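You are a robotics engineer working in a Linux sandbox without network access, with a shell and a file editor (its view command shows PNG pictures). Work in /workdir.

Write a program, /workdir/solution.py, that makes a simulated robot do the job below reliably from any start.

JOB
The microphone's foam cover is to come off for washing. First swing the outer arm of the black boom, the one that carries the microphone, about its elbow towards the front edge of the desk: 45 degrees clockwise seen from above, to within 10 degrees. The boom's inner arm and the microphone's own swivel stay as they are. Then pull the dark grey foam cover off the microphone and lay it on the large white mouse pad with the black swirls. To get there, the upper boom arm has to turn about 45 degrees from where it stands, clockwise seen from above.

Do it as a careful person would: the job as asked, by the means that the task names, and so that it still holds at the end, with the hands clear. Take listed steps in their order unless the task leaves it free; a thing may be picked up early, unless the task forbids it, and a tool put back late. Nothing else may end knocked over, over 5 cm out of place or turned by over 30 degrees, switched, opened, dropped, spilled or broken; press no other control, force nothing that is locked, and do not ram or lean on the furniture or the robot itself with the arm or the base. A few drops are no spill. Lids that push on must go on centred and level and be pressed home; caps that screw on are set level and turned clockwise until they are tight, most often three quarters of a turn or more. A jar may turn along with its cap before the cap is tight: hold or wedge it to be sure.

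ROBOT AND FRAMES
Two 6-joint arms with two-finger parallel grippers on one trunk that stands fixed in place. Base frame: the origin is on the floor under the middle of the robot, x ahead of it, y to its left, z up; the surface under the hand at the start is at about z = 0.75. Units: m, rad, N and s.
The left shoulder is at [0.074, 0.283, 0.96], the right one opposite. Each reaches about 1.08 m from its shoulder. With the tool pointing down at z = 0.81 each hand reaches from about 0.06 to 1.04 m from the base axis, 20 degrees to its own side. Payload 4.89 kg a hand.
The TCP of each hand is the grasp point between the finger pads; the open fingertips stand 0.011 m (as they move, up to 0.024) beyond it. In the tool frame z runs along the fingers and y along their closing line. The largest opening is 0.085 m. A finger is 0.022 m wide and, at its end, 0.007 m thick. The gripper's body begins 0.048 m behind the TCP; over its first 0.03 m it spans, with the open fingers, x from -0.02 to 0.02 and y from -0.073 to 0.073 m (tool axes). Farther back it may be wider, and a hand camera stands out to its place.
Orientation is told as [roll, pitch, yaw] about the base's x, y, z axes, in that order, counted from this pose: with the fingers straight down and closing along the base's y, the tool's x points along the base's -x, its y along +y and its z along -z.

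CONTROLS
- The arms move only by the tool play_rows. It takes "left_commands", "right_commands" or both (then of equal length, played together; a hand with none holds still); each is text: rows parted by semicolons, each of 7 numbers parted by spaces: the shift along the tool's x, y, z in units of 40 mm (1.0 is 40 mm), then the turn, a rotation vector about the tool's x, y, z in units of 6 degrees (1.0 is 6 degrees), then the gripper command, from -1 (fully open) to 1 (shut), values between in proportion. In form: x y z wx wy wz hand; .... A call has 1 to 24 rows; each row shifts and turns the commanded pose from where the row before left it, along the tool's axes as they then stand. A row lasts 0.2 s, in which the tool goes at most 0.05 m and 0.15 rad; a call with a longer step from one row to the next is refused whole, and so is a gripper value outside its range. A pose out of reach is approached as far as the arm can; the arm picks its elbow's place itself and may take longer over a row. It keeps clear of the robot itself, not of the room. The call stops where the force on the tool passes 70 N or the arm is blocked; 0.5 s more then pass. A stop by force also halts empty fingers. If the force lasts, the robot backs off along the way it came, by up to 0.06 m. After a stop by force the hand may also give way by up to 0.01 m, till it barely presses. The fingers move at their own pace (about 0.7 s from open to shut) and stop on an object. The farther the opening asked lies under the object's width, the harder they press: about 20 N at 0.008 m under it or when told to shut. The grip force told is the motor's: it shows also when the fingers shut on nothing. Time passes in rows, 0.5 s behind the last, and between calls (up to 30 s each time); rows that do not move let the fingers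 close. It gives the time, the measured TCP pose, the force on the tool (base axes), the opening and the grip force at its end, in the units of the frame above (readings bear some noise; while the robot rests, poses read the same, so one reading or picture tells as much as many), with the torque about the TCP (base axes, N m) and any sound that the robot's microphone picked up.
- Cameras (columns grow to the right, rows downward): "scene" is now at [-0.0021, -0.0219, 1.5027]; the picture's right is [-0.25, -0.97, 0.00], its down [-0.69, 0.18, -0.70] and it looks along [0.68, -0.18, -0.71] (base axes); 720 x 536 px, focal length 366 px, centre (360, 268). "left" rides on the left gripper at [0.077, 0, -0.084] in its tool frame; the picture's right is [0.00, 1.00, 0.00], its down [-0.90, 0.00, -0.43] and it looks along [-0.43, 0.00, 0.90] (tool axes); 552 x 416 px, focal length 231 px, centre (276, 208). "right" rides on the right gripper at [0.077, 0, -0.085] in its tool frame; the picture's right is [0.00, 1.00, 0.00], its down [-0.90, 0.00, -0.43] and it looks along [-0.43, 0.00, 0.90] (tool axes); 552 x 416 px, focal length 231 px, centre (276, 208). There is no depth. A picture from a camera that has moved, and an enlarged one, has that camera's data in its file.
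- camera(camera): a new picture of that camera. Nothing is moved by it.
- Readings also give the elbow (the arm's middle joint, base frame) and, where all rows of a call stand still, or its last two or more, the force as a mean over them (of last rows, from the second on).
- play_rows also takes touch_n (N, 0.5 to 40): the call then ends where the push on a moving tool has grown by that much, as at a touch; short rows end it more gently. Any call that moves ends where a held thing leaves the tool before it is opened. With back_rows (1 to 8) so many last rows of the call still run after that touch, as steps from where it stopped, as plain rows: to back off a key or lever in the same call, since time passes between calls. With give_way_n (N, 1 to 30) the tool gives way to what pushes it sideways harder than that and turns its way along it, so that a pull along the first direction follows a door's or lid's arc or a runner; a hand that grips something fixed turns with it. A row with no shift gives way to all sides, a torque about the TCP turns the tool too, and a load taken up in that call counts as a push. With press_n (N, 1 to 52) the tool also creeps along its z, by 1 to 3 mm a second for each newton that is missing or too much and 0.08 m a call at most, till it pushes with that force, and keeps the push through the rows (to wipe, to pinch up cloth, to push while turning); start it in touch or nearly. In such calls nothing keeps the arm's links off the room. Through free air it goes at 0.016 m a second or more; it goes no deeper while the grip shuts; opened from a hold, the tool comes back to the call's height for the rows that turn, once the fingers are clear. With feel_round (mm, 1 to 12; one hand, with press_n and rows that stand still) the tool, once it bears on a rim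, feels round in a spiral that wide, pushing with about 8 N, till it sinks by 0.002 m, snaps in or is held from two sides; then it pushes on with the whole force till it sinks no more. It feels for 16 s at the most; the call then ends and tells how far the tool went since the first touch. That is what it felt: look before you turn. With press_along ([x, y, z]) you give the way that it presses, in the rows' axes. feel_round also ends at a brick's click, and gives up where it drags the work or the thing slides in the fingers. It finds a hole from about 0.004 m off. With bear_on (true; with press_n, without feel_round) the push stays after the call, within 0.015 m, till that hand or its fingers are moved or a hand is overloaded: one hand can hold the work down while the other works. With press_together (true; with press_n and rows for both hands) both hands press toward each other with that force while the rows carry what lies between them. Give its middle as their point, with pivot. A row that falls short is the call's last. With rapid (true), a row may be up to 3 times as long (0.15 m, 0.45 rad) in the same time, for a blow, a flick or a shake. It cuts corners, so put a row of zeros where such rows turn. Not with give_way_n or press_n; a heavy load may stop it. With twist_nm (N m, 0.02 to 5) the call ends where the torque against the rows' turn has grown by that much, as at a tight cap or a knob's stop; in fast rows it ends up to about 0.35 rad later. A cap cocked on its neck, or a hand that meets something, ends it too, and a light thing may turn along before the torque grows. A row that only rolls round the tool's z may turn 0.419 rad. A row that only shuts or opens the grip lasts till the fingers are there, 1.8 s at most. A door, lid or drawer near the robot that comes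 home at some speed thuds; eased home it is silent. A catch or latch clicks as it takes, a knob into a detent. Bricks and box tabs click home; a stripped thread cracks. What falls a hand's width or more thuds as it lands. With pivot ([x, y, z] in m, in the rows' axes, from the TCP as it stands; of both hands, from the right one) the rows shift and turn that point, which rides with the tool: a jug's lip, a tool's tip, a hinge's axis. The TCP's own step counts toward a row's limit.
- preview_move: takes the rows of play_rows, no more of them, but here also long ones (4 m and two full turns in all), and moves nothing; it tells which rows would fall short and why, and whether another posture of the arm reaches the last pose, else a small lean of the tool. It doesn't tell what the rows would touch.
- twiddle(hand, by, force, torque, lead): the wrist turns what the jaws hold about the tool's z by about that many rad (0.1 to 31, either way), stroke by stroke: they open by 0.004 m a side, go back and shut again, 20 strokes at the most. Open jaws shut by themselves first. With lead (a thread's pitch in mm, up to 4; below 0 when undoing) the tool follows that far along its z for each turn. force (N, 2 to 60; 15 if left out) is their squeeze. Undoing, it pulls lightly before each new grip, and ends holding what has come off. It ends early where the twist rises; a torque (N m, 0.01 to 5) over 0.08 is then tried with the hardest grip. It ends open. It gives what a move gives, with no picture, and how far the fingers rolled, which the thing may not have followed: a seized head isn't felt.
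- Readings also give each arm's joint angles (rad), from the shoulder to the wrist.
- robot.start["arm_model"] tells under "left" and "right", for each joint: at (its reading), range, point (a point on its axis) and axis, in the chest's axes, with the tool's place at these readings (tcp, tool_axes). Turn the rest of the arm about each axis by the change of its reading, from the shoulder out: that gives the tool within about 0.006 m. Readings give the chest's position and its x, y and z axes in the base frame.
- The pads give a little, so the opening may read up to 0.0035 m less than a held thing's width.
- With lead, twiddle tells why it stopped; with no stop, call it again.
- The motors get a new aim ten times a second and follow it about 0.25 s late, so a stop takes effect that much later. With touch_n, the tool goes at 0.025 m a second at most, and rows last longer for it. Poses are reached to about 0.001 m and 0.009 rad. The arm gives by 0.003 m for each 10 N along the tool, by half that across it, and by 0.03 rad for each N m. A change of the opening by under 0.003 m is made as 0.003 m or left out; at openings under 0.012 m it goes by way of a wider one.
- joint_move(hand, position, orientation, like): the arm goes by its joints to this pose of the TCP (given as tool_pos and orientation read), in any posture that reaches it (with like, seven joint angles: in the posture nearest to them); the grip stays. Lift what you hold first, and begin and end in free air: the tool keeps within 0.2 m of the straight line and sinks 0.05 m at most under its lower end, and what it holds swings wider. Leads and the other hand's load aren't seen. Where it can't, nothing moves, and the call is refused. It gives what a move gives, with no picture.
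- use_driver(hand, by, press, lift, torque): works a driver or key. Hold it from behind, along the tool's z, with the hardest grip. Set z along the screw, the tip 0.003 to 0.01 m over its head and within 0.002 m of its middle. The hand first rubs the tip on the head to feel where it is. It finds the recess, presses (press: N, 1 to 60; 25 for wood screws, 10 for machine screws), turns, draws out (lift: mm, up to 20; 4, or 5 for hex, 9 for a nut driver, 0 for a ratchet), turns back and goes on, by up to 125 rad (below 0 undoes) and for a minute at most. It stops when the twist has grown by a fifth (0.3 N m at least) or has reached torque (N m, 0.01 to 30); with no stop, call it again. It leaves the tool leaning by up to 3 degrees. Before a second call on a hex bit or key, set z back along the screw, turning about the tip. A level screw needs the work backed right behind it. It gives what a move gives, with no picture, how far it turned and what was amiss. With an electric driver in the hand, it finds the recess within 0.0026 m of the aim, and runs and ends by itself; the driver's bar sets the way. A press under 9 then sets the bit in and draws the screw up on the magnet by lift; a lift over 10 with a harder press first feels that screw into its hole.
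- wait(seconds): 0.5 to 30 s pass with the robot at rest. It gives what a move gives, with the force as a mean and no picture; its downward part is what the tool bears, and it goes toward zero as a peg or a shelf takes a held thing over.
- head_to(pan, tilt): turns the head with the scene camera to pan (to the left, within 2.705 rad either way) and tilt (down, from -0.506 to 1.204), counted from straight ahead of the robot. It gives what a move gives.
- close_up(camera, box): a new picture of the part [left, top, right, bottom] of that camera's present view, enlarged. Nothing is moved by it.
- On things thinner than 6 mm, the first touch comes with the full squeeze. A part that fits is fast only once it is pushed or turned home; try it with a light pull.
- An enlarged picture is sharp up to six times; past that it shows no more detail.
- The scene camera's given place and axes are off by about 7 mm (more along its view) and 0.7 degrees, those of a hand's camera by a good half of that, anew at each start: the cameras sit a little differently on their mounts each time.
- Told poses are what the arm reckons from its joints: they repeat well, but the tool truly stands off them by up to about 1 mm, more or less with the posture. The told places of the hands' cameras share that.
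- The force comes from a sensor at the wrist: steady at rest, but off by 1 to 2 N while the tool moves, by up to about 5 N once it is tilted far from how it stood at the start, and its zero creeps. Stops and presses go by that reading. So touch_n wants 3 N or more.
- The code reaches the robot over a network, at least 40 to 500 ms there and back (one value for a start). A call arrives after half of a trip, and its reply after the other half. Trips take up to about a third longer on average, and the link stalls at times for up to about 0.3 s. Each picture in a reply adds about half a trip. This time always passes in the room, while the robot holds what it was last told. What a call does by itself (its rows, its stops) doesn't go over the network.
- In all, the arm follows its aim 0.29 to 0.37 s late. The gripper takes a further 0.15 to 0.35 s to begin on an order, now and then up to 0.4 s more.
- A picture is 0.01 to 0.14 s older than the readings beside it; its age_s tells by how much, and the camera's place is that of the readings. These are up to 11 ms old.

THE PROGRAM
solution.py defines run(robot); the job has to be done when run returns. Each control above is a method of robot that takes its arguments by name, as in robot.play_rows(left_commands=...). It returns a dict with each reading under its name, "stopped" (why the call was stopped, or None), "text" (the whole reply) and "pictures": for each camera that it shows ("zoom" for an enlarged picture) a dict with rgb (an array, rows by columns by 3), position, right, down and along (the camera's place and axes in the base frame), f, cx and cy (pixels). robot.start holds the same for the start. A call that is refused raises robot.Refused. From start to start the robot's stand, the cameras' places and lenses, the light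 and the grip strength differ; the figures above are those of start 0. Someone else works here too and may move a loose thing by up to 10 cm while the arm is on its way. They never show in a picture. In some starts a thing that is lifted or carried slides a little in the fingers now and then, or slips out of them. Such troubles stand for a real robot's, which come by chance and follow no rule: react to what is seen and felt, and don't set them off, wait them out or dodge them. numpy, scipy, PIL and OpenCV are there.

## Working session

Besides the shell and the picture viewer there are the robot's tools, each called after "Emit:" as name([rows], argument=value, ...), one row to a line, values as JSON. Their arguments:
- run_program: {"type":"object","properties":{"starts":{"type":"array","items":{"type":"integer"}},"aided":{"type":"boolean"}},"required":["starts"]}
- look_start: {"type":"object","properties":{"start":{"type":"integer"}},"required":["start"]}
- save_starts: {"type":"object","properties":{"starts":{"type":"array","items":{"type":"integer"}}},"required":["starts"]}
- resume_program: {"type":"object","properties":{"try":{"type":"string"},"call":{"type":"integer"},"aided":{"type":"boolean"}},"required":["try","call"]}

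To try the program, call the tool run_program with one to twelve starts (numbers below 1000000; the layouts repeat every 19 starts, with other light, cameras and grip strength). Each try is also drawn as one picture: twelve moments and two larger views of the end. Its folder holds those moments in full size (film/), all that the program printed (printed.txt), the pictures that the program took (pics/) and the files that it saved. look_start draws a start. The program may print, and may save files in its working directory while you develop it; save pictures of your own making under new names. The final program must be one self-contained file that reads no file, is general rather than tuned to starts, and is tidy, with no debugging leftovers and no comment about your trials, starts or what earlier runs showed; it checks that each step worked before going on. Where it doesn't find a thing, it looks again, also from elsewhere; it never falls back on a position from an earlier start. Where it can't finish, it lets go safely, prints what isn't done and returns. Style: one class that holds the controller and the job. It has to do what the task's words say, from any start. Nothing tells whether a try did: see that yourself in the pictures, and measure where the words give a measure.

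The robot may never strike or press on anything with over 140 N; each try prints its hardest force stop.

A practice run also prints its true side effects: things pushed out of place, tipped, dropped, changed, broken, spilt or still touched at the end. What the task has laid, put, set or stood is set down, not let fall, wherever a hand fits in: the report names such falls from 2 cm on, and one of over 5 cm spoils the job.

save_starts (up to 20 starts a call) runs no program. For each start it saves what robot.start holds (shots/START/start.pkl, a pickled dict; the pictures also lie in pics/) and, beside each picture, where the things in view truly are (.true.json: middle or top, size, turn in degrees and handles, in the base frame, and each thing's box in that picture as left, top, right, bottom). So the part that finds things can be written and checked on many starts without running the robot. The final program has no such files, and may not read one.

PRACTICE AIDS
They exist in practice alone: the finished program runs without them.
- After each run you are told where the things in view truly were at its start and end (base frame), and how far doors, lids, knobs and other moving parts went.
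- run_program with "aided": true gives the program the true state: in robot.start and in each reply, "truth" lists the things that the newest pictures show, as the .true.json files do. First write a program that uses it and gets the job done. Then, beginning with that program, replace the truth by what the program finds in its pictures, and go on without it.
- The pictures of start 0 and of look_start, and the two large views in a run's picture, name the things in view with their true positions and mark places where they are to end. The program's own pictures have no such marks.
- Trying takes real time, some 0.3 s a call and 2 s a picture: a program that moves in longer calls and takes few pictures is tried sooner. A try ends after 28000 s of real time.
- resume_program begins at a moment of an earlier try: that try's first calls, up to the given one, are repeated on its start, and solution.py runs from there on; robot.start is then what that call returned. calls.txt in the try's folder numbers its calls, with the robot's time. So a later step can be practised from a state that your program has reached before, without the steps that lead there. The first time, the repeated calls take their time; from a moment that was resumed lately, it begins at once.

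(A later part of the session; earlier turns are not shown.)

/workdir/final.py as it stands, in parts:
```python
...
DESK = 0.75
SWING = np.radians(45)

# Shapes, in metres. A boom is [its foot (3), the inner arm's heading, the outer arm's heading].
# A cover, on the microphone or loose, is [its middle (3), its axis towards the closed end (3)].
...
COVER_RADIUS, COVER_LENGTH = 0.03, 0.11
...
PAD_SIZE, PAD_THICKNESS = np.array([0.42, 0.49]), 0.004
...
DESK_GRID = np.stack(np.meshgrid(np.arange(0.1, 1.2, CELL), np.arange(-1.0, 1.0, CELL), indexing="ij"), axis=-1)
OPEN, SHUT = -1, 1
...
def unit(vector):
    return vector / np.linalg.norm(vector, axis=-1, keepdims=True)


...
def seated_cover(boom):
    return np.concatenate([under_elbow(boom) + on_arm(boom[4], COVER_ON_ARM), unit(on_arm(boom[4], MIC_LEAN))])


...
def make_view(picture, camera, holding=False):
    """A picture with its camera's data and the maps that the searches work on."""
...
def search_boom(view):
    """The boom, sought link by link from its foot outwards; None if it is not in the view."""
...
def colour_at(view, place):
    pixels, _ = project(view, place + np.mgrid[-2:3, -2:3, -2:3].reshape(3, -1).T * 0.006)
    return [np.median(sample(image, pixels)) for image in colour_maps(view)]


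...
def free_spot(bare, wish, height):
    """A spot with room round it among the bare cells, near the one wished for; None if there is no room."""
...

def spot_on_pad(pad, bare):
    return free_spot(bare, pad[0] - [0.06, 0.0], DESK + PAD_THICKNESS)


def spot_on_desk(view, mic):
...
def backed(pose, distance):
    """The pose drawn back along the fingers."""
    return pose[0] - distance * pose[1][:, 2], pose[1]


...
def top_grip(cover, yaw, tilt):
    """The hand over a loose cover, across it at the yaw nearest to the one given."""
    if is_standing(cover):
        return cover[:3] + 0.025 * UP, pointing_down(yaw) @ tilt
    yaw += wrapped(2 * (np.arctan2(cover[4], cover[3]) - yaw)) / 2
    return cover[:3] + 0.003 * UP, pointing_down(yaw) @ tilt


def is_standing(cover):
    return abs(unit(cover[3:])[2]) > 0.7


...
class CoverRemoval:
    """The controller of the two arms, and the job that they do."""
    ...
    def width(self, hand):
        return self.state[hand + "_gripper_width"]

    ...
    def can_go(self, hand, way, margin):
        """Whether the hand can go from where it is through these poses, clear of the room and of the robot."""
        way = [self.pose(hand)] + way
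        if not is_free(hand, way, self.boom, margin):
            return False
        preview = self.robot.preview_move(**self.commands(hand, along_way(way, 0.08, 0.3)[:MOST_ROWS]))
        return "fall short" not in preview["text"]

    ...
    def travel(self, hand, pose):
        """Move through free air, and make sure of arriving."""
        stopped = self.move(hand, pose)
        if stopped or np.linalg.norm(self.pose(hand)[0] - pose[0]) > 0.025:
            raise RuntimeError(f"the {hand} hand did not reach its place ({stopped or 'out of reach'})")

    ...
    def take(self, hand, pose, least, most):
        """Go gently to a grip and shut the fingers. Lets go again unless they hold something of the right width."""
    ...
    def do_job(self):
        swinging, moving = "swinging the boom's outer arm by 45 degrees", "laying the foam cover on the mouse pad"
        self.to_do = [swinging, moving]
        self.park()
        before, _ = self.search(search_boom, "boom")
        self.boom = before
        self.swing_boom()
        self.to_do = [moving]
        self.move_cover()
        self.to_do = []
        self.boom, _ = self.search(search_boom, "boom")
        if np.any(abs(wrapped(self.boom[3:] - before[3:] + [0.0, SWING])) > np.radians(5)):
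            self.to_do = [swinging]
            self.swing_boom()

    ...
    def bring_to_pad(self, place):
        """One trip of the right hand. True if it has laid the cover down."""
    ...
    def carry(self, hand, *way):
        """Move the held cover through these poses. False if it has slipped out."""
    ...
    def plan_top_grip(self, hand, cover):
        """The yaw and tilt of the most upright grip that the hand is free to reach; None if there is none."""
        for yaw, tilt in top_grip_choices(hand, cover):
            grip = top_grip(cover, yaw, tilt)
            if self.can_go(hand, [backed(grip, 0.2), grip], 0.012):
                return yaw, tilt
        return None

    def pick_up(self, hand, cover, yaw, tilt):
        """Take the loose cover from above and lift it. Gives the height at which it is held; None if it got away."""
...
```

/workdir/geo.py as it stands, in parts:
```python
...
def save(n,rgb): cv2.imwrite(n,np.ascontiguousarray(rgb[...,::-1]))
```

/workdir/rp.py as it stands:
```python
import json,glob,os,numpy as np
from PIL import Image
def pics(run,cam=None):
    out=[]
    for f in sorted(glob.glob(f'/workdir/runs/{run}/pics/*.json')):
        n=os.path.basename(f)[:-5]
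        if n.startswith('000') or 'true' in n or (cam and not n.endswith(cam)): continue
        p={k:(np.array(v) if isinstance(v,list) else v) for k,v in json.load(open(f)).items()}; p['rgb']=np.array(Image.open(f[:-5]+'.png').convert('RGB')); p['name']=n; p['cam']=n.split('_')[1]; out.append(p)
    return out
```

Emit:
run_program(starts=[4,6,0], aided=true)

```text
start 4: the program ran to its end; ended at 253 s after 136 calls; force stops 0; side effects: none; picture: runs/014_start4/film.png
truly, at the start (base frame, m): upper boom arm middle [0.721, 0.202, 0.902], turned to 0.0 degrees (shut 0.0, open 60.0); foam windscreen middle [0.61, -0.026, 1.011], turned -88.0 degrees; mouse pad surface top [0.71, -0.359, 0.754], turned -90.0 degrees; share call key middle [0.584, 0.45, 1.174], slid to -0.0 (shut 0.0, open 0.002); cam on deck key middle [0.699, 0.372, 1.229], slid to -0.0 (shut 0.0, open 0.002); alert deck key middle [0.702, 0.376, 1.206], slid to -0.0 (shut 0.0, open 0.002); key light deck key middle [0.695, 0.367, 1.253], slid to -0.0 (shut 0.0, open 0.002); go live deck key middle [0.706, 0.381, 1.182], slid to -0.0 (shut 0.0, open 0.002); guest deck key middle [0.691, 0.363, 1.277], slid to -0.0 (shut 0.0, open 0.002); starting deck key middle [0.687, 0.358, 1.301], slid to -0.0 (shut 0.0, open 0.002); cam off deck key middle [0.718, 0.357, 1.23], slid to -0.0 (shut 0.0, open 0.002); quiet deck key middle [0.722, 0.361, 1.206], slid to -0.0 (shut 0.0, open 0.002); fill light deck key middle [0.714, 0.352, 1.253], slid to -0.0 (shut 0.0, open 0.002); end live deck key middle [0.726, 0.366, 1.182], slid to -0.0 (shut 0.0, open 0.002); desk deck key middle [0.711, 0.348, 1.277], slid to -0.0 (shut 0.0, open 0.002); chat deck key middle [0.707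, 0.343, 1.301], slid to -0.0 (shut 0.0, open 0.002)
truly, at the end (base frame, m): upper boom arm middle [0.643, 0.325, 0.902], turned to 44.7 degrees (shut 0.0, open 60.0); foam windscreen middle [0.657, -0.41, 0.783], turned -49.0 degrees; mouse pad surface top [0.71, -0.359, 0.754], turned -90.0 degrees; join call key middle [0.583, 0.451, 1.218], slid to -0.0 (shut 0.0, open 0.002); mute call key middle [0.583, 0.451, 1.193], slid to -0.0 (shut 0.0, open 0.002); leave call key middle [0.592, 0.426, 1.219], slid to -0.0 (shut 0.0, open 0.002); share call key middle [0.584, 0.45, 1.174], slid to -0.0 (shut 0.0, open 0.002); hand call key middle [0.593, 0.425, 1.194], slid to -0.0 (shut 0.0, open 0.002); next call key middle [0.593, 0.425, 1.175], slid to -0.0 (shut 0.0, open 0.002); key light dial middle [0.628, 0.393, 1.307], turned to 200.0 degrees (shut 0.0, open 270.0); fill light dial middle [0.633, 0.399, 1.276], turned to 200.0 degrees (shut 0.0, open 270.0); script speed dial middle [0.638, 0.405, 1.245], turned to 200.0 degrees (shut 0.0, open 270.0); stream volume dial middle [0.643, 0.411, 1.214], turned to 200.0 degrees (shut 0.0, open 270.0); alert volume dial middle [0.648, 0.417, 1.183], turned to 200.0 degrees (shut 0.0, open 270.0); starting deck key middle [0.687, 0.358, 1.301], slid to -0.0 (shut 0.0, open 0.002); guest deck key middle [0.691, 0.363, 1.277], slid to -0.0 (shut 0.0, open 0.002)
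truly, parts that move: upper boom arm turns from 0 (shut) to 60 (open) degrees: 0 at the start, 0 to 44.9 on the way, 44.7 at the end; share call key slides from 0 (shut) to 2 (open) mm: -0 at the start, -0 to -0 on the way, -0 at the end; cam on deck key slides from 0 (shut) to 2 (open) mm: -0 at the start, -0 to -0 on the way, -0 at the end; alert deck key slides from 0 (shut) to 2 (open) mm: -0 at the start, -0 to -0 on the way, -0 at the end; key light deck key slides from 0 (shut) to 2 (open) mm: -0 at the start, -0 to -0 on the way, -0 at the end; go live deck key slides from 0 (shut) to 2 (open) mm: -0 at the start, -0 to -0 on the way, -0 at the end; guest deck key slides from 0 (shut) to 2 (open) mm: -0 at the start, -0 to -0 on the way, -0 at the end; starting deck key slides from 0 (shut) to 2 (open) mm: -0 at the start, -0 to -0 on the way, -0 at the end
Done: the boom's outer arm is swung, and the foam cover lies on the mouse pad.

start 6: the program ran to its end; ended at 188 s after 91 calls; force stops 0; side effects: none; picture: runs/014_start6/film.png
truly, at the start (base frame, m): upper boom arm middle [0.721, 0.202, 0.902], turned to 0.0 degrees (shut 0.0, open 60.0); foam windscreen middle [0.61, -0.026, 1.011], turned -88.0 degrees; mouse pad surface top [0.71, -0.359, 0.754], turned -90.0 degrees; share call key middle [0.584, 0.45, 1.174], slid to -0.0 (shut 0.0, open 0.002); next call key middle [0.593, 0.425, 1.175], slid to -0.0 (shut 0.0, open 0.002); hand call key middle [0.593, 0.425, 1.194], slid to -0.0 (shut 0.0, open 0.002); leave call key middle [0.592, 0.426, 1.219], slid to -0.0 (shut 0.0, open 0.002); alert volume dial middle [0.648, 0.417, 1.183], turned to 200.0 degrees (shut 0.0, open 270.0); stream volume dial middle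 [0.643, 0.411, 1.214], turned to 200.0 degrees (shut 0.0, open 270.0); script speed dial middle [0.638, 0.405, 1.245], turned to 200.0 degrees (shut 0.0, open 270.0); fill light dial middle [0.633, 0.399, 1.276], turned to 200.0 degrees (shut 0.0, open 270.0); key light dial middle [0.628, 0.393, 1.307], turned to 200.0 degrees (shut 0.0, open 270.0); go live deck key middle [0.706, 0.381, 1.182], slid to -0.0 (shut 0.0, open 0.002); alert deck key middle [0.702, 0.376, 1.206], slid to -0.0 (shut 0.0, open 0.002); cam on deck key middle [0.699, 0.372, 1.229], slid to -0.0 (shut 0.0, open 0.002); key light deck key middle [0.695, 0.367, 1.253], slid to -0.0 (shut 0.0, open 0.002)
truly, at the end (base frame, m): upper boom arm middle [0.643, 0.325, 0.902], turned to 45.0 degrees (shut 0.0, open 60.0); foam windscreen middle [0.643, -0.412, 0.783], turned 131.0 degrees; mouse pad surface top [0.71, -0.359, 0.754], turned -90.0 degrees; join call key middle [0.583, 0.451, 1.218], slid to -0.0 (shut 0.0, open 0.002); mute call key middle [0.583, 0.451, 1.193], slid to -0.0 (shut 0.0, open 0.002); leave call key middle [0.592, 0.426, 1.219], slid to -0.0 (shut 0.0, open 0.002); share call key middle [0.584, 0.45, 1.174], slid to -0.0 (shut 0.0, open 0.002); hand call key middle [0.593, 0.425, 1.194], slid to -0.0 (shut 0.0, open 0.002); next call key middle [0.593, 0.425, 1.175], slid to -0.0 (shut 0.0, open 0.002); key light dial middle [0.628, 0.393, 1.307], turned to 200.0 degrees (shut 0.0, open 270.0); fill light dial middle [0.633, 0.399, 1.276], turned to 200.0 degrees (shut 0.0, open 270.0); script speed dial middle [0.638, 0.405, 1.245], turned to 200.0 degrees (shut 0.0, open 270.0); stream volume dial middle [0.643, 0.411, 1.214], turned to 200.0 degrees (shut 0.0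, open 270.0); alert volume dial middle [0.648, 0.417, 1.183], turned to 200.0 degrees (shut 0.0, open 270.0); microphone middle [0.425, 0.228, 0.953], turned to 0.1 degrees (shut 0.0, open -45.0); starting deck key middle [0.687, 0.358, 1.301], slid to -0.0 (shut 0.0, open 0.002)
truly, parts that move: upper boom arm turns from 0 (shut) to 60 (open) degrees: 0 at the start, 0 to 45.2 on the way, 45 at the end; share call key slides from 0 (shut) to 2 (open) mm: -0 at the start, -0 to -0 on the way, -0 at the end; next call key slides from 0 (shut) to 2 (open) mm: -0 at the start, -0 to -0 on the way, -0 at the end; hand call key slides from 0 (shut) to 2 (open) mm: -0 at the start, -0 to -0 on the way, -0 at the end; leave call key slides from 0 (shut) to 2 (open) mm: -0 at the start, -0 to -0 on the way, -0 at the end; alert volume dial turns from 0 (shut) to 270 (open) degrees: 200 at the start, 200 to 200 on the way, 200 at the end; stream volume dial turns from 0 (shut) to 270 (open) degrees: 200 at the start, 200 to 200 on the way, 200 at the end; script speed dial turns from 0 (shut) to 270 (open) degrees: 200 at the start, 200 to 200 on the way, 200 at the end
Done: the boom's outer arm is swung, and the foam cover lies on the mouse pad.

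start 0: the program ran to its end; ended at 232 s after 110 calls; force stops 0; side effects: none; picture: runs/014_start0/film.png
truly, at the start (base frame, m): upper boom arm middle [0.771, 0.102, 0.902], turned to 0.0 degrees (shut 0.0, open 60.0); foam windscreen middle [0.66, -0.126, 1.011], turned -88.0 degrees; mouse pad surface top [0.76, -0.459, 0.754], turned -90.0 degrees; share call key middle [0.634, 0.35, 1.174], slid to -0.0 (shut 0.0, open 0.002); leave call key middle [0.642, 0.326, 1.219], slid to -0.0 (shut 0.0, open 0.002); hand call key middle [0.643, 0.325, 1.194], slid to -0.0 (shut 0.0, open 0.002); next call key middle [0.643, 0.325, 1.175], slid to -0.0 (shut 0.0, open 0.002); script speed dial middle [0.688, 0.305, 1.245], turned to 200.0 degrees (shut 0.0, open 270.0); stream volume dial middle [0.693, 0.311, 1.214], turned to 200.0 degrees (shut 0.0, open 270.0); fill light dial middle [0.683, 0.299, 1.276], turned to 200.0 degrees (shut 0.0, open 270.0); alert volume dial middle [0.698, 0.317, 1.183], turned to 200.0 degrees (shut 0.0, open 270.0); key light dial middle [0.678, 0.293, 1.307], turned to 200.0 degrees (shut 0.0, open 270.0); cam on deck key middle [0.749, 0.272, 1.229], slid to -0.0 (shut 0.0, open 0.002); key light deck key middle [0.745, 0.267, 1.253], slid to -0.0 (shut 0.0, open 0.002); alert deck key middle [0.752, 0.276, 1.206], slid to -0.0 (shut 0.0, open 0.002); guest deck key middle [0.741, 0.263, 1.277], slid to -0.0 (shut 0.0, open 0.002)
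truly, at the end (base frame, m): upper boom arm middle [0.694, 0.224, 0.902], turned to 44.6 degrees (shut 0.0, open 60.0); foam windscreen middle [0.681, -0.539, 0.783], turned -48.0 degrees; mouse pad surface top [0.76, -0.459, 0.754], turned -90.0 degrees; join call key middle [0.633, 0.351, 1.218], slid to -0.0 (shut 0.0, open 0.002); mute call key middle [0.633, 0.351, 1.193], slid to -0.0 (shut 0.0, open 0.002); share call key middle [0.634, 0.35, 1.174], slid to -0.0 (shut 0.0, open 0.002); leave call key middle [0.642, 0.326, 1.219], slid to -0.0 (shut 0.0, open 0.002); hand call key middle [0.643, 0.325, 1.194], slid to -0.0 (shut 0.0, open 0.002); next call key middle [0.643, 0.325, 1.175], slid to -0.0 (shut 0.0, open 0.002); fill light dial middle [0.683, 0.299, 1.276], turned to 200.0 degrees (shut 0.0, open 270.0); key light dial middle [0.678, 0.293, 1.307], turned to 200.0 degrees (shut 0.0, open 270.0); script speed dial middle [0.688, 0.305, 1.245], turned to 200.0 degrees (shut 0.0, open 270.0); stream volume dial middle [0.693, 0.311, 1.214], turned to 200.0 degrees (shut 0.0, open 270.0); alert volume dial middle [0.698, 0.317, 1.183], turned to 200.0 degrees (shut 0.0, open 270.0); guest deck key middle [0.741, 0.263, 1.277], slid to -0.0 (shut 0.0, open 0.002); starting deck key middle [0.737, 0.258, 1.301], slid to -0.0 (shut 0.0, open 0.002)
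truly, parts that move: upper boom arm turns from 0 (shut) to 60 (open) degrees: 0 at the start, 0 to 44.8 on the way, 44.6 at the end; share call key slides from 0 (shut) to 2 (open) mm: -0 at the start, -0 to -0 on the way, -0 at the end; leave call key slides from 0 (shut) to 2 (open) mm: -0 at the start, -0 to -0 on the way, -0 at the end; hand call key slides from 0 (shut) to 2 (open) mm: -0 at the start, -0 to -0 on the way, -0 at the end; next call key slides from 0 (shut) to 2 (open) mm: -0 at the start, -0 to -0 on the way, -0 at the end; script speed dial turns from 0 (shut) to 270 (open) degrees: 200 at the start, 200 to 200 on the way, 200 at the end; stream volume dial turns from 0 (shut) to 270 (open) degrees: 200 at the start, 200 to 200 on the way, 200 at the end; fill light dial turns from 0 (shut) to 270 (open) degrees: 200 at the start, 200 to 200 on the way, 200 at the end
Done: the boom's outer arm is swung, and the foam cover lies on the mouse pad.
```

```bash
cd /workdir && cp final.py final_v3.py && sed -n '/def let_go/,/# Swinging the boom/p' final.py; python3 - <<'E'
import ast,re
s=open('/workdir/final.py').read(); t=ast.parse(s)
names=[n.name for n in ast.walk(t) if isinstance(n,(ast.FunctionDef,))]+[x.id for n in t.body if isinstance(n,ast.Assign) for tg in n.targets for x in ast.walk(tg) if isinstance(x,ast.Name)]
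print([n for n in names if len(re.findall(r'\b'+n+r'\b',s))<2], len(s.splitlines()), max(map(len,s.splitlines())))
E
python3 mkdev.py '{"16":[24],"17":[36,12],"18":[50]}'
```

```text
    def let_go(self):
        """Set down what is held, open the hands and take them back, as far as the arms allow."""
        for hand in ("left", "right"):
            try:
                if self.grip[hand] == SHUT and self.mic is not None and self.width(hand) > 0.035:
                    self.move(hand, gate(hand))
                    place, axes = self.pose(hand)
                    self.move(hand, (np.array([place[0], place[1], DESK + 0.02]), axes), touch_n=4)
                    del self.way_out[hand][2:]
                if self.grip[hand] == SHUT:
                    self.release(hand)
                self.back_out(hand)
            except (RuntimeError, self.robot.Refused) as trouble:
                print(f"The {hand} hand could not be taken back: {trouble}.")

    # Swinging the boom
['__init__'] 970 120
```

Emit:
run_program(starts=[16,17,18], aided=true)

```text
start 16: the program ran to its end; ended at 175 s after 83 calls; force stops 0; side effects: none; picture: runs/015_start16/film.png
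truly, at the start (base frame, m): upper boom arm middle [0.721, 0.152, 0.902], turned to 0.0 degrees (shut 0.0, open 60.0); foam windscreen middle [0.61, -0.075, 1.011], turned -88.0 degrees; mouse pad surface top [0.71, -0.409, 0.754], turned -90.0 degrees; leave call key middle [0.592, 0.376, 1.219], slid to -0.0 (shut 0.0, open 0.002); hand call key middle [0.593, 0.375, 1.194], slid to -0.0 (shut 0.0, open 0.002); join call key middle [0.583, 0.401, 1.218], slid to -0.0 (shut 0.0, open 0.002); mute call key middle [0.583, 0.401, 1.193], slid to -0.0 (shut 0.0, open 0.002); next call key middle [0.593, 0.375, 1.175], slid to -0.0 (shut 0.0, open 0.002); share call key middle [0.583, 0.4, 1.174], slid to -0.0 (shut 0.0, open 0.002); fill light dial middle [0.633, 0.349, 1.276], turned to 200.0 degrees (shut 0.0, open 270.0); alert volume dial middle [0.648, 0.367, 1.183], turned to 200.0 degrees (shut 0.0, open 270.0); key light dial middle [0.628, 0.343, 1.307], turned to 200.0 degrees (shut 0.0, open 270.0); cam on deck key middle [0.699, 0.322, 1.229], slid to -0.0 (shut 0.0, open 0.002); key light deck key middle [0.695, 0.317, 1.253], slid to -0.0 (shut 0.0, open 0.002); alert deck key middle [0.702, 0.326, 1.206], slid to -0.0 (shut 0.0, open 0.002); guest deck key middle [0.691, 0.313, 1.277], slid to -0.0 (shut 0.0, open 0.002)
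truly, at the end (base frame, m): upper boom arm middle [0.644, 0.275, 0.902], turned to 44.9 degrees (shut 0.0, open 60.0); foam windscreen middle [0.641, -0.472, 0.783], turned -47.0 degrees; mouse pad surface top [0.71, -0.409, 0.754], turned -90.0 degrees; join call key middle [0.583, 0.401, 1.218], slid to -0.0 (shut 0.0, open 0.002); mute call key middle [0.583, 0.401, 1.193], slid to -0.0 (shut 0.0, open 0.002); share call key middle [0.583, 0.4, 1.174], slid to -0.0 (shut 0.0, open 0.002); leave call key middle [0.592, 0.376, 1.219], slid to -0.0 (shut 0.0, open 0.002); hand call key middle [0.593, 0.375, 1.194], slid to -0.0 (shut 0.0, open 0.002); next call key middle [0.593, 0.375, 1.175], slid to -0.0 (shut 0.0, open 0.002); fill light dial middle [0.633, 0.349, 1.276], turned to 200.0 degrees (shut 0.0, open 270.0); key light dial middle [0.628, 0.343, 1.307], turned to 200.0 degrees (shut 0.0, open 270.0); script speed dial middle [0.638, 0.355, 1.245], turned to 200.0 degrees (shut 0.0, open 270.0); stream volume dial middle [0.643, 0.361, 1.214], turned to 200.0 degrees (shut 0.0, open 270.0); alert volume dial middle [0.648, 0.367, 1.183], turned to 200.0 degrees (shut 0.0, open 270.0); guest deck key middle [0.691, 0.313, 1.277], slid to -0.0 (shut 0.0, open 0.002); starting deck key middle [0.687, 0.308, 1.301], slid to -0.0 (shut 0.0, open 0.002)
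truly, parts that move: upper boom arm turns from 0 (shut) to 60 (open) degrees: 0 at the start, 0 to 45 on the way, 44.9 at the end; leave call key slides from 0 (shut) to 2 (open) mm: -0 at the start, -0 to -0 on the way, -0 at the end; hand call key slides from 0 (shut) to 2 (open) mm: -0 at the start, -0 to -0 on the way, -0 at the end; join call key slides from 0 (shut) to 2 (open) mm: -0 at the start, -0 to -0 on the way, -0 at the end; mute call key slides from 0 (shut) to 2 (open) mm: -0 at the start, -0 to -0 on the way, -0 at the end; next call key slides from 0 (shut) to 2 (open) mm: -0 at the start, -0 to -0 on the way, -0 at the end; share call key slides from 0 (shut) to 2 (open) mm: -0 at the start, -0 to -0 on the way, -0 at the end; fill light dial turns from 0 (shut) to 270 (open) degrees: 200 at the start, 200 to 200 on the way, 200 at the end
Done: the boom's outer arm is swung, and the foam cover lies on the mouse pad.

start 17: the program ran to its end; ended at 337 s after 163 calls; force stops 0; side effects: mic foam was dropped, not set down; picture: runs/015_start17/film.png
truly, at the start (base frame, m): upper boom arm middle [0.721, 0.152, 0.902], turned to 0.0 degrees (shut 0.0, open 60.0); foam windscreen middle [0.61, -0.076, 1.011], turned -88.0 degrees; mouse pad surface top [0.71, -0.409, 0.754], turned -90.0 degrees; next call key middle [0.593, 0.375, 1.175], slid to -0.0 (shut 0.0, open 0.002); alert volume dial middle [0.648, 0.367, 1.183], turned to 200.0 degrees (shut 0.0, open 270.0); cam on deck key middle [0.699, 0.322, 1.229], slid to -0.0 (shut 0.0, open 0.002); key light deck key middle [0.695, 0.317, 1.253], slid to -0.0 (shut 0.0, open 0.002); alert deck key middle [0.702, 0.326, 1.206], slid to -0.0 (shut 0.0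, open 0.002); guest deck key middle [0.691, 0.313, 1.277], slid to -0.0 (shut 0.0, open 0.002); starting deck key middle [0.687, 0.308, 1.301], slid to -0.0 (shut 0.0, open 0.002); cam off deck key middle [0.718, 0.307, 1.23], slid to -0.0 (shut 0.0, open 0.002); fill light deck key middle [0.714, 0.302, 1.253], slid to -0.0 (shut 0.0, open 0.002); quiet deck key middle [0.722, 0.311, 1.206], slid to -0.0 (shut 0.0, open 0.002); desk deck key middle [0.711, 0.298, 1.277], slid to -0.0 (shut 0.0, open 0.002); chat deck key middle [0.707, 0.293, 1.301], slid to -0.0 (shut 0.0, open 0.002); script deck key middle [0.738, 0.292, 1.23], slid to -0.0 (shut 0.0, open 0.002)
truly, at the end (base frame, m): upper boom arm middle [0.644, 0.272, 0.902], turned to 44.0 degrees (shut 0.0, open 60.0); foam windscreen middle [0.632, -0.281, 0.783], turned -44.0 degrees; mouse pad surface top [0.71, -0.409, 0.754], turned -90.0 degrees; join call key middle [0.583, 0.401, 1.218], slid to -0.0 (shut 0.0, open 0.002); mute call key middle [0.583, 0.401, 1.193], slid to -0.0 (shut 0.0, open 0.002); share call key middle [0.584, 0.4, 1.174], slid to -0.0 (shut 0.0, open 0.002); leave call key middle [0.592, 0.376, 1.219], slid to -0.0 (shut 0.0, open 0.002); hand call key middle [0.593, 0.375, 1.194], slid to -0.0 (shut 0.0, open 0.002); next call key middle [0.593, 0.375, 1.175], slid to -0.0 (shut 0.0, open 0.002); fill light dial middle [0.633, 0.349, 1.276], turned to 200.0 degrees (shut 0.0, open 270.0); key light dial middle [0.628, 0.343, 1.307], turned to 200.0 degrees (shut 0.0, open 270.0); script speed dial middle [0.638, 0.355, 1.245], turned to 200.0 degrees (shut 0.0, open 270.0); stream volume dial middle [0.643, 0.361, 1.214], turned to 200.0 degrees (shut 0.0, open 270.0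); alert volume dial middle [0.648, 0.367, 1.183], turned to 200.0 degrees (shut 0.0, open 270.0); guest deck key middle [0.691, 0.313, 1.277], slid to -0.0 (shut 0.0, open 0.002); starting deck key middle [0.687, 0.308, 1.301], slid to -0.0 (shut 0.0, open 0.002)
truly, parts that move: upper boom arm turns from 0 (shut) to 60 (open) degrees: 0 at the start, 0 to 44.3 on the way, 44 at the end; next call key slides from 0 (shut) to 2 (open) mm: -0 at the start, -0 to -0 on the way, -0 at the end; alert volume dial turns from 0 (shut) to 270 (open) degrees: 200 at the start, 200 to 200 on the way, 200 at the end; cam on deck key slides from 0 (shut) to 2 (open) mm: -0 at the start, -0 to -0 on the way, -0 at the end; key light deck key slides from 0 (shut) to 2 (open) mm: -0 at the start, -0 to -0 on the way, -0 at the end; alert deck key slides from 0 (shut) to 2 (open) mm: -0 at the start, -0 to -0 on the way, -0 at the end; guest deck key slides from 0 (shut) to 2 (open) mm: -0 at the start, -0 to -0 on the way, -0 at the end; starting deck key slides from 0 (shut) to 2 (open) mm: -0 at the start, -0 to -0 on the way, -0 at the end
Stopped: the foam cover keeps getting away. Not done: laying the foam cover on the mouse pad.

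start 18: the program ran to its end; ended at 175 s after 84 calls; force stops 0; side effects: none; picture: runs/015_start18/film.png
truly, at the start (base frame, m): upper boom arm middle [0.721, 0.152, 0.902], turned to 0.0 degrees (shut 0.0, open 60.0); foam windscreen middle [0.61, -0.076, 1.011], turned -88.0 degrees; mouse pad surface top [0.71, -0.409, 0.754], turned -90.0 degrees; mute call key middle [0.583, 0.401, 1.193], slid to -0.0 (shut 0.0, open 0.002); share call key middle [0.584, 0.4, 1.174], slid to -0.0 (shut 0.0, open 0.002); hand call key middle [0.593, 0.375, 1.194], slid to -0.0 (shut 0.0, open 0.002); next call key middle [0.593, 0.375, 1.175], slid to -0.0 (shut 0.0, open 0.002); stream volume dial middle [0.643, 0.361, 1.214], turned to 200.0 degrees (shut 0.0, open 270.0); alert volume dial middle [0.648, 0.367, 1.183], turned to 200.0 degrees (shut 0.0, open 270.0); script speed dial middle [0.638, 0.355, 1.245], turned to 200.0 degrees (shut 0.0, open 270.0); fill light dial middle [0.633, 0.349, 1.276], turned to 200.0 degrees (shut 0.0, open 270.0); key light dial middle [0.628, 0.343, 1.307], turned to 200.0 degrees (shut 0.0, open 270.0); alert deck key middle [0.702, 0.326, 1.206], slid to -0.0 (shut 0.0, open 0.002); go live deck key middle [0.706, 0.331, 1.182], slid to -0.0 (shut 0.0, open 0.002); cam on deck key middle [0.699, 0.322, 1.229], slid to -0.0 (shut 0.0, open 0.002); key light deck key middle [0.695, 0.317, 1.253], slid to -0.0 (shut 0.0, open 0.002)
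truly, at the end (base frame, m): upper boom arm middle [0.644, 0.274, 0.902], turned to 44.6 degrees (shut 0.0, open 60.0); foam windscreen middle [0.633, -0.467, 0.783], turned -48.0 degrees; mouse pad surface top [0.71, -0.409, 0.754], turned -90.0 degrees; join call key middle [0.583, 0.401, 1.218], slid to -0.0 (shut 0.0, open 0.002); mute call key middle [0.583, 0.401, 1.193], slid to -0.0 (shut 0.0, open 0.002); share call key middle [0.584, 0.4, 1.174], slid to -0.0 (shut 0.0, open 0.002); leave call key middle [0.592, 0.376, 1.219], slid to -0.0 (shut 0.0, open 0.002); hand call key middle [0.593, 0.375, 1.194], slid to -0.0 (shut 0.0, open 0.002); next call key middle [0.593, 0.375, 1.175], slid to -0.0 (shut 0.0, open 0.002); fill light dial middle [0.633, 0.349, 1.276], turned to 200.0 degrees (shut 0.0, open 270.0); key light dial middle [0.628, 0.343, 1.307], turned to 200.0 degrees (shut 0.0, open 270.0); script speed dial middle [0.638, 0.355, 1.245], turned to 200.0 degrees (shut 0.0, open 270.0); stream volume dial middle [0.643, 0.361, 1.214], turned to 200.0 degrees (shut 0.0, open 270.0); alert volume dial middle [0.648, 0.367, 1.183], turned to 200.0 degrees (shut 0.0, open 270.0); guest deck key middle [0.691, 0.313, 1.277], slid to -0.0 (shut 0.0, open 0.002); starting deck key middle [0.687, 0.308, 1.301], slid to -0.0 (shut 0.0, open 0.002)
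truly, parts that move: upper boom arm turns from 0 (shut) to 60 (open) degrees: 0 at the start, 0 to 44.6 on the way, 44.6 at the end; mute call key slides from 0 (shut) to 2 (open) mm: -0 at the start, -0 to -0 on the way, -0 at the end; share call key slides from 0 (shut) to 2 (open) mm: -0 at the start, -0 to -0 on the way, -0 at the end; hand call key slides from 0 (shut) to 2 (open) mm: -0 at the start, -0 to -0 on the way, -0 at the end; next call key slides from 0 (shut) to 2 (open) mm: -0 at the start, -0 to -0 on the way, -0 at the end; stream volume dial turns from 0 (shut) to 270 (open) degrees: 200 at the start, 200 to 200 on the way, 200 at the end; alert volume dial turns from 0 (shut) to 270 (open) degrees: 200 at the start, 200 to 200 on the way, 200 at the end; script speed dial turns from 0 (shut) to 270 (open) degrees: 200 at the start, 200 to 200 on the way, 200 at the end
Done: the boom's outer arm is swung, and the foam cover lies on the mouse pad.
```

```bash
cd /workdir && grep -n -E "DROP|stopped|cam scene" runs/015_start17/log.txt | tail -18 | cut -c1-170; tail -16 runs/015_start17/log.txt | cut -c1-150 | head -12; cat > t18.py <<'E'
from rp import pics
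from PIL import Image
import numpy as np
P=pics('015_start17','right')
Image.fromarray(np.hstack([P[-3]['rgb'],P[-1]['rgb']])).save('v_17.png')
E
python3 t18.py
```

```text
30:cam scene [([0.406, 0.187, 1.011], 25, -132.0)]
41:DROP 106.9 [0.479, -0.1384, 0.9018]
47:cam scene [([0.477, -0.1, 0.779], 90, -38.0)]
48:cam scene [([0.477, -0.1, 0.779], 90, -38.0)]
61:DROP 159.2 [0.6011, -0.2533, 0.9003]
68:cam scene [([0.632, -0.281, 0.783], 90, -44.0)]
69:cam scene [([0.632, -0.281, 0.783], 90, -44.0)]
79:r 202.8 [0.6353, -0.2817, 0.8015] [0.005, 0.002, -2.344] 0.0852 stopped in row 6 (right hand): the force on the tool changed by as muc
85:cam scene [([0.632, -0.281, 0.783], 90, -44.0)]
86:cam scene [([0.632, -0.281, 0.783], 90, -44.0)]
96:r 242.7 [0.6362, -0.2829, 0.801] [0.014, -0.002, -2.353] 0.0852 stopped in row 6 (right hand): the force on the tool changed by as muc
102:cam scene [([0.632, -0.281, 0.783], 90, -44.0)]
103:cam scene [([0.632, -0.281, 0.783], 90, -44.0)]
113:r 283.0 [0.6357, -0.2819, 0.8009] [0.01, 0.0, -2.351] 0.0852 stopped in row 6 (right hand): the force on the tool changed by as muc
119:cam scene [([0.632, -0.281, 0.783], 90, -44.0)]
120:cam scene [([0.632, -0.281, 0.783], 90, -44.0)]
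130:r 323.7 [0.6358, -0.281, 0.801] [0.005, 0.005, -2.356] 0.0852 stopped in row 6 (right hand): the force on the tool changed by as muc
136:cam scene [([0.632, -0.281, 0.783], 90, -44.0)]
r 303.4 [0.4195, -0.2497, 1.1508] [0.002, 0.002, -1.304] 0.0848 
r 306.4 [0.6521, -0.2824, 0.9996] [0.0, -0.002, -1.798] 0.0848 
cam right [([0.632, -0.281, 0.783], 90, -44.0)]
r 309.8 [0.419, -0.2499, 1.1512] [0.0, 0.002, -1.305] 0.0848 
r 314.9 [0.6342, -0.2801, 0.9883] [-0.005, 0.0, -2.348] 0.0848 
cam right [([0.632, -0.281, 0.783], 90, -44.0)]
r 317.2 [0.6345, -0.2823, 0.8923] [0.001, 0.005, -2.347] 0.0848 
cam right [([0.632, -0.281, 0.783], 90, -44.0)]
r 319.3 [0.6348, -0.281, 0.8736] [0.003, -0.005, -2.356] 0.0848 
r 323.7 [0.6358, -0.281, 0.801] [0.005, 0.005, -2.356] 0.0852 stopped in row 6 (right hand): the force on the tool changed by as muc
r 325.0 [0.635, -0.2811, 0.8013] [0.003, 0.005, -2.354] 0.0852 
r 326.6 [0.6348, -0.2811, 0.9001] [0.002, 0.005, -2.357] 0.0848 
```

View /workdir/v_17.png

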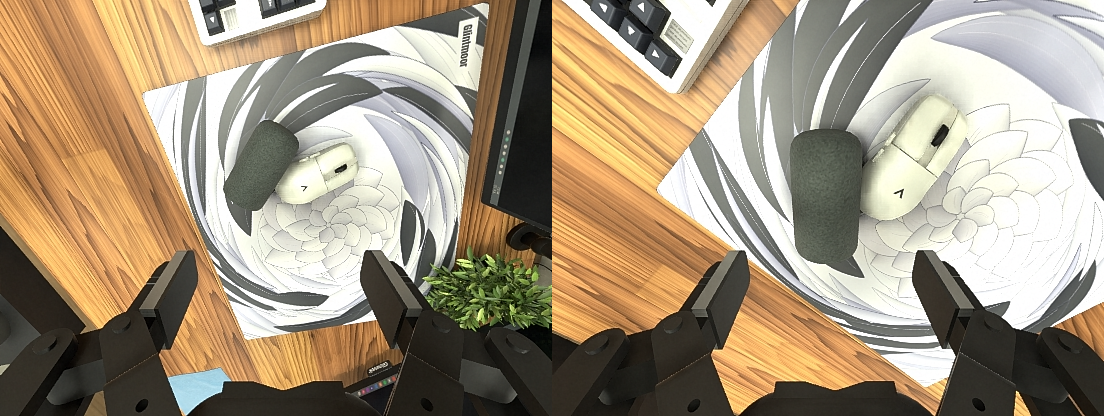

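```bash
cd /workdir && python3 - <<'E'
s=open('final.py').read()
def rep(a,b):
    global s
    assert s.count(a)==1,(s.count(a),a)
    s=s.replace(a,b)
rep('''        grip = top_grip(cover, yaw, tilt)
        self.travel(hand, backed(grip, 0.08))
        if self.take(hand, grip, 0.025, 0.07) and self.carry(hand, backed(grip, 0.1)):
            return COVER_LENGTH / 2 + 0.025 if is_standing(cover) else COVER_RADIUS
        return None
''','''        middle, axes = top_grip(cover, yaw, tilt)
        height = COVER_LENGTH / 2 + 0.025 if is_standing(cover) else COVER_RADIUS
        for slide in (0.0, 0.033, -0.033):  # by an end, if a finger finds no room beside the middle
            grip = middle + slide * unit(cover[3:]) * [1, 1, 0], axes
            if self.can_go(hand, [backed(grip, 0.08), grip], 0.005):
                self.travel(hand, backed(grip, 0.08))
                if self.take(hand, grip, 0.025, 0.07):
                    return height if self.carry(hand, backed(grip, 0.1)) else None
        return None
''')
rep('''self.grip[hand] == SHUT and self.mic is not None and self.width(hand) > 0.035:''','''self.grip[hand] == SHUT and self.to_do == [MOVING]:''')
rep('''        swinging, moving = "swinging the boom's outer arm by 45 degrees", "laying the foam cover on the mouse pad"
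        self.to_do = [swinging, moving]
''','''        self.to_do = [SWINGING, MOVING]
''')
rep("self.to_do = [moving]","self.to_do = [MOVING]")
rep("self.to_do = [swinging]","self.to_do = [SWINGING]")
rep('''SWING = np.radians(45)
''','''SWING = np.radians(45)
SWINGING, MOVING = "swinging the boom's outer arm by 45 degrees", "laying the foam cover on the mouse pad"
''')
open('final.py','w').write(s)
E
python3 -c "import final"; grep -n -B1 -A3 "159.2\|^5[0-9] .*head_to\|^7[0-9] .*head_to" runs/015_start17/calls.txt | sed -n 1,40p | tr '\n' ';'
```

```text
50-50 120.2 s play_rows;51:51 121.6 s head_to;52-52 122.0 s camera;53:53 123.7 s head_to;54-54 124.1 s camera;55-55 128.7 s play_rows;56-56 129.1 s preview_move;--;70-70 157.9 s play_rows;71:71 159.2 s play_rows;72-72 161.5 s play_rows;73-73 163.7 s play_rows;74-74 165.4 s play_rows;--;77-77 174.3 s play_rows;78:78 175.7 s head_to;79-79 176.1 s camera;80-80 177.8 s head_to;81-81 178.2 s camera;
```

```bash
cd /workdir && cp final.py solution.py && python3 - <<'E'
from final import *
from rp import pics
P=pics('015_start17','scene'); v=make_view(P[1],'scene'); b=search_boom(v); mic=seated_cover(b)
cs=colour_at(v,mic[:3]); cr=colour_at(make_view(pics('015_start17','right')[0],'right'),np.array([0.406,0.187,1.011]))
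open('solution.py','a').write('''

def run(robot):
    c=CoverRemoval(robot); c.boom=np.array(%r); c.mic=seated_cover(c.boom); c.cover_colour={'scene':%r,'right':%r}
    print(c.bring_to_pad(np.array([0.64,-0.28,0.78])))
'''%(b.tolist(),[float(x) for x in cs],[float(x) for x in cr]))
E
```

```text
(no output)
```

Emit:
resume_program(try="015_start17", call=78)

```text
start 17: the program ran to its end; ended at 252 s after 38 calls; force stops 0; side effects: none; picture: runs/016_start17/film.png
truly, at the start (base frame, m): upper boom arm middle [0.721, 0.152, 0.902], turned to 0.0 degrees (shut 0.0, open 60.0); foam windscreen middle [0.61, -0.076, 1.011], turned -88.0 degrees; mouse pad surface top [0.71, -0.409, 0.754], turned -90.0 degrees; next call key middle [0.593, 0.375, 1.175], slid to -0.0 (shut 0.0, open 0.002); alert volume dial middle [0.648, 0.367, 1.183], turned to 200.0 degrees (shut 0.0, open 270.0); cam on deck key middle [0.699, 0.322, 1.229], slid to -0.0 (shut 0.0, open 0.002); key light deck key middle [0.695, 0.317, 1.253], slid to -0.0 (shut 0.0, open 0.002); alert deck key middle [0.702, 0.326, 1.206], slid to -0.0 (shut 0.0, open 0.002); guest deck key middle [0.691, 0.313, 1.277], slid to -0.0 (shut 0.0, open 0.002); starting deck key middle [0.687, 0.308, 1.301], slid to -0.0 (shut 0.0, open 0.002); cam off deck key middle [0.718, 0.307, 1.23], slid to -0.0 (shut 0.0, open 0.002); fill light deck key middle [0.714, 0.302, 1.253], slid to -0.0 (shut 0.0, open 0.002); quiet deck key middle [0.722, 0.311, 1.206], slid to -0.0 (shut 0.0, open 0.002); desk deck key middle [0.711, 0.298, 1.277], slid to -0.0 (shut 0.0, open 0.002); chat deck key middle [0.707, 0.293, 1.301], slid to -0.0 (shut 0.0, open 0.002); script deck key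 middle [0.738, 0.292, 1.23], slid to -0.0 (shut 0.0, open 0.002)
truly, at the end (base frame, m): upper boom arm middle [0.644, 0.272, 0.902], turned to 44.0 degrees (shut 0.0, open 60.0); foam windscreen middle [0.806, -0.447, 0.783], turned -49.0 degrees; mouse pad surface top [0.71, -0.409, 0.754], turned -90.0 degrees; join call key middle [0.583, 0.401, 1.218], slid to -0.0 (shut 0.0, open 0.002); mute call key middle [0.583, 0.401, 1.193], slid to -0.0 (shut 0.0, open 0.002); share call key middle [0.584, 0.4, 1.174], slid to -0.0 (shut 0.0, open 0.002); leave call key middle [0.592, 0.376, 1.219], slid to -0.0 (shut 0.0, open 0.002); hand call key middle [0.593, 0.375, 1.194], slid to -0.0 (shut 0.0, open 0.002); next call key middle [0.593, 0.375, 1.175], slid to -0.0 (shut 0.0, open 0.002); fill light dial middle [0.633, 0.349, 1.276], turned to 200.0 degrees (shut 0.0, open 270.0); key light dial middle [0.628, 0.343, 1.307], turned to 200.0 degrees (shut 0.0, open 270.0); script speed dial middle [0.638, 0.355, 1.245], turned to 200.0 degrees (shut 0.0, open 270.0); stream volume dial middle [0.643, 0.361, 1.214], turned to 200.0 degrees (shut 0.0, open 270.0); alert volume dial middle [0.648, 0.367, 1.183], turned to 200.0 degrees (shut 0.0, open 270.0); guest deck key middle [0.691, 0.313, 1.277], slid to -0.0 (shut 0.0, open 0.002); starting deck key middle [0.687, 0.308, 1.301], slid to -0.0 (shut 0.0, open 0.002)
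truly, parts that move: upper boom arm turns from 0 (shut) to 60 (open) degrees: 0 at the start, 0 to 44.3 on the way, 44 at the end; next call key slides from 0 (shut) to 2 (open) mm: -0 at the start, -0 to -0 on the way, -0 at the end; alert volume dial turns from 0 (shut) to 270 (open) degrees: 200 at the start, 200 to 200 on the way, 200 at the end; cam on deck key slides from 0 (shut) to 2 (open) mm: -0 at the start, -0 to -0 on the way, -0 at the end; key light deck key slides from 0 (shut) to 2 (open) mm: -0 at the start, -0 to -0 on the way, -0 at the end; alert deck key slides from 0 (shut) to 2 (open) mm: -0 at the start, -0 to -0 on the way, -0 at the end; guest deck key slides from 0 (shut) to 2 (open) mm: -0 at the start, -0 to -0 on the way, -0 at the end; starting deck key slides from 0 (shut) to 2 (open) mm: -0 at the start, -0 to -0 on the way, -0 at the end
True
```

```bash
cd /workdir && python3 - <<'E'
s=open('final.py').read()
a='''def spot_on_pad(pad, bare):
    return free_spot(bare, pad[0] - [0.06, 0.0], DESK + PAD_THICKNESS)
'''
assert a in s
s=s.replace(a,'''def spot_on_pad(pad, bare):
    """A spot near the pad's middle, on the part where the hand stays clear of the screens."""
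    return free_spot(bare & (DESK_GRID[..., 0] < pad[0][0] + 0.12), pad[0] - [0.06, 0.0], DESK + PAD_THICKNESS)
''')
open('final.py','w').write(s)
open('solution.py','w').write(s+'''

def run(robot):
    def fail(*a): raise RuntimeError("forced failure")
    c=CoverRemoval(robot); c.lay_on_pad=fail; c.run()
''')
E
cp final.py final_v4.py
```

```text
(no output)
```

Emit:
run_program(starts=[2], aided=true)

```text
start 2: the program ran to its end; ended at 117 s after 50 calls; force stops 0; side effects: none; picture: runs/017_start2/film.png
truly, at the start (base frame, m): upper boom arm middle [0.721, 0.152, 0.902], turned to 0.0 degrees (shut 0.0, open 60.0); foam windscreen middle [0.61, -0.075, 1.011], turned -88.0 degrees; mouse pad surface top [0.71, -0.409, 0.754], turned -90.0 degrees; next call key middle [0.593, 0.375, 1.175], slid to -0.0 (shut 0.0, open 0.002); stream volume dial middle [0.643, 0.361, 1.214], turned to 200.0 degrees (shut 0.0, open 270.0); script speed dial middle [0.638, 0.355, 1.245], turned to 200.0 degrees (shut 0.0, open 270.0); alert volume dial middle [0.648, 0.367, 1.183], turned to 200.0 degrees (shut 0.0, open 270.0); fill light dial middle [0.633, 0.349, 1.276], turned to 200.0 degrees (shut 0.0, open 270.0); key light dial middle [0.628, 0.343, 1.307], turned to 200.0 degrees (shut 0.0, open 270.0); cam on deck key middle [0.699, 0.322, 1.229], slid to -0.0 (shut 0.0, open 0.002); alert deck key middle [0.702, 0.326, 1.206], slid to -0.0 (shut 0.0, open 0.002); key light deck key middle [0.695, 0.317, 1.253], slid to -0.0 (shut 0.0, open 0.002); go live deck key middle [0.706, 0.331, 1.182], slid to -0.0 (shut 0.0, open 0.002); guest deck key middle [0.691, 0.313, 1.277], slid to -0.0 (shut 0.0, open 0.002); starting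 deck key middle [0.687, 0.308, 1.301], slid to -0.0 (shut 0.0, open 0.002); cam off deck key middle [0.718, 0.307, 1.23], slid to -0.0 (shut 0.0, open 0.002)
truly, at the end (base frame, m): upper boom arm middle [0.642, 0.277, 0.902], turned to 45.5 degrees (shut 0.0, open 60.0); foam windscreen middle [0.416, -0.249, 0.779], turned -165.0 degrees; mouse pad surface top [0.71, -0.409, 0.754], turned -90.0 degrees; join call key middle [0.583, 0.401, 1.218], slid to -0.0 (shut 0.0, open 0.002); mute call key middle [0.583, 0.401, 1.193], slid to -0.0 (shut 0.0, open 0.002); share call key middle [0.583, 0.4, 1.174], slid to -0.0 (shut 0.0, open 0.002); leave call key middle [0.592, 0.376, 1.219], slid to -0.0 (shut 0.0, open 0.002); hand call key middle [0.593, 0.375, 1.194], slid to -0.0 (shut 0.0, open 0.002); next call key middle [0.593, 0.375, 1.175], slid to -0.0 (shut 0.0, open 0.002); fill light dial middle [0.633, 0.349, 1.276], turned to 200.0 degrees (shut 0.0, open 270.0); key light dial middle [0.628, 0.343, 1.307], turned to 200.0 degrees (shut 0.0, open 270.0); script speed dial middle [0.638, 0.355, 1.245], turned to 200.0 degrees (shut 0.0, open 270.0); stream volume dial middle [0.643, 0.361, 1.214], turned to 200.0 degrees (shut 0.0, open 270.0); alert volume dial middle [0.648, 0.367, 1.183], turned to 200.0 degrees (shut 0.0, open 270.0); guest deck key middle [0.691, 0.313, 1.277], slid to -0.0 (shut 0.0, open 0.002); starting deck key middle [0.687, 0.308, 1.301], slid to -0.0 (shut 0.0, open 0.002)
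truly, parts that move: upper boom arm turns from 0 (shut) to 60 (open) degrees: 0 at the start, 0 to 45.6 on the way, 45.5 at the end; next call key slides from 0 (shut) to 2 (open) mm: -0 at the start, -0 to -0 on the way, -0 at the end; stream volume dial turns from 0 (shut) to 270 (open) degrees: 200 at the start, 200 to 200 on the way, 200 at the end; script speed dial turns from 0 (shut) to 270 (open) degrees: 200 at the start, 200 to 200 on the way, 200 at the end; alert volume dial turns from 0 (shut) to 270 (open) degrees: 200 at the start, 200 to 200 on the way, 200 at the end; fill light dial turns from 0 (shut) to 270 (open) degrees: 200 at the start, 200 to 200 on the way, 200 at the end; key light dial turns from 0 (shut) to 270 (open) degrees: 200 at the start, 200 to 200 on the way, 200 at the end; cam on deck key slides from 0 (shut) to 2 (open) mm: -0 at the start, -0 to -0 on the way, -0 at the end
Stopped: forced failure. Not done: laying the foam cover on the mouse pad.
```

```bash
cd /workdir && cp final.py solution.py && cmp final.py solution.py && grep -n -E "open\(|truth|import " solution.py
```

```text
3:import cv2
4:import numpy as np
5:from scipy.ndimage import map_coordinates
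6:from scipy.optimize import least_squares
7:from scipy.spatial.distance import cdist
8:from scipy.spatial.transform import Rotation
```

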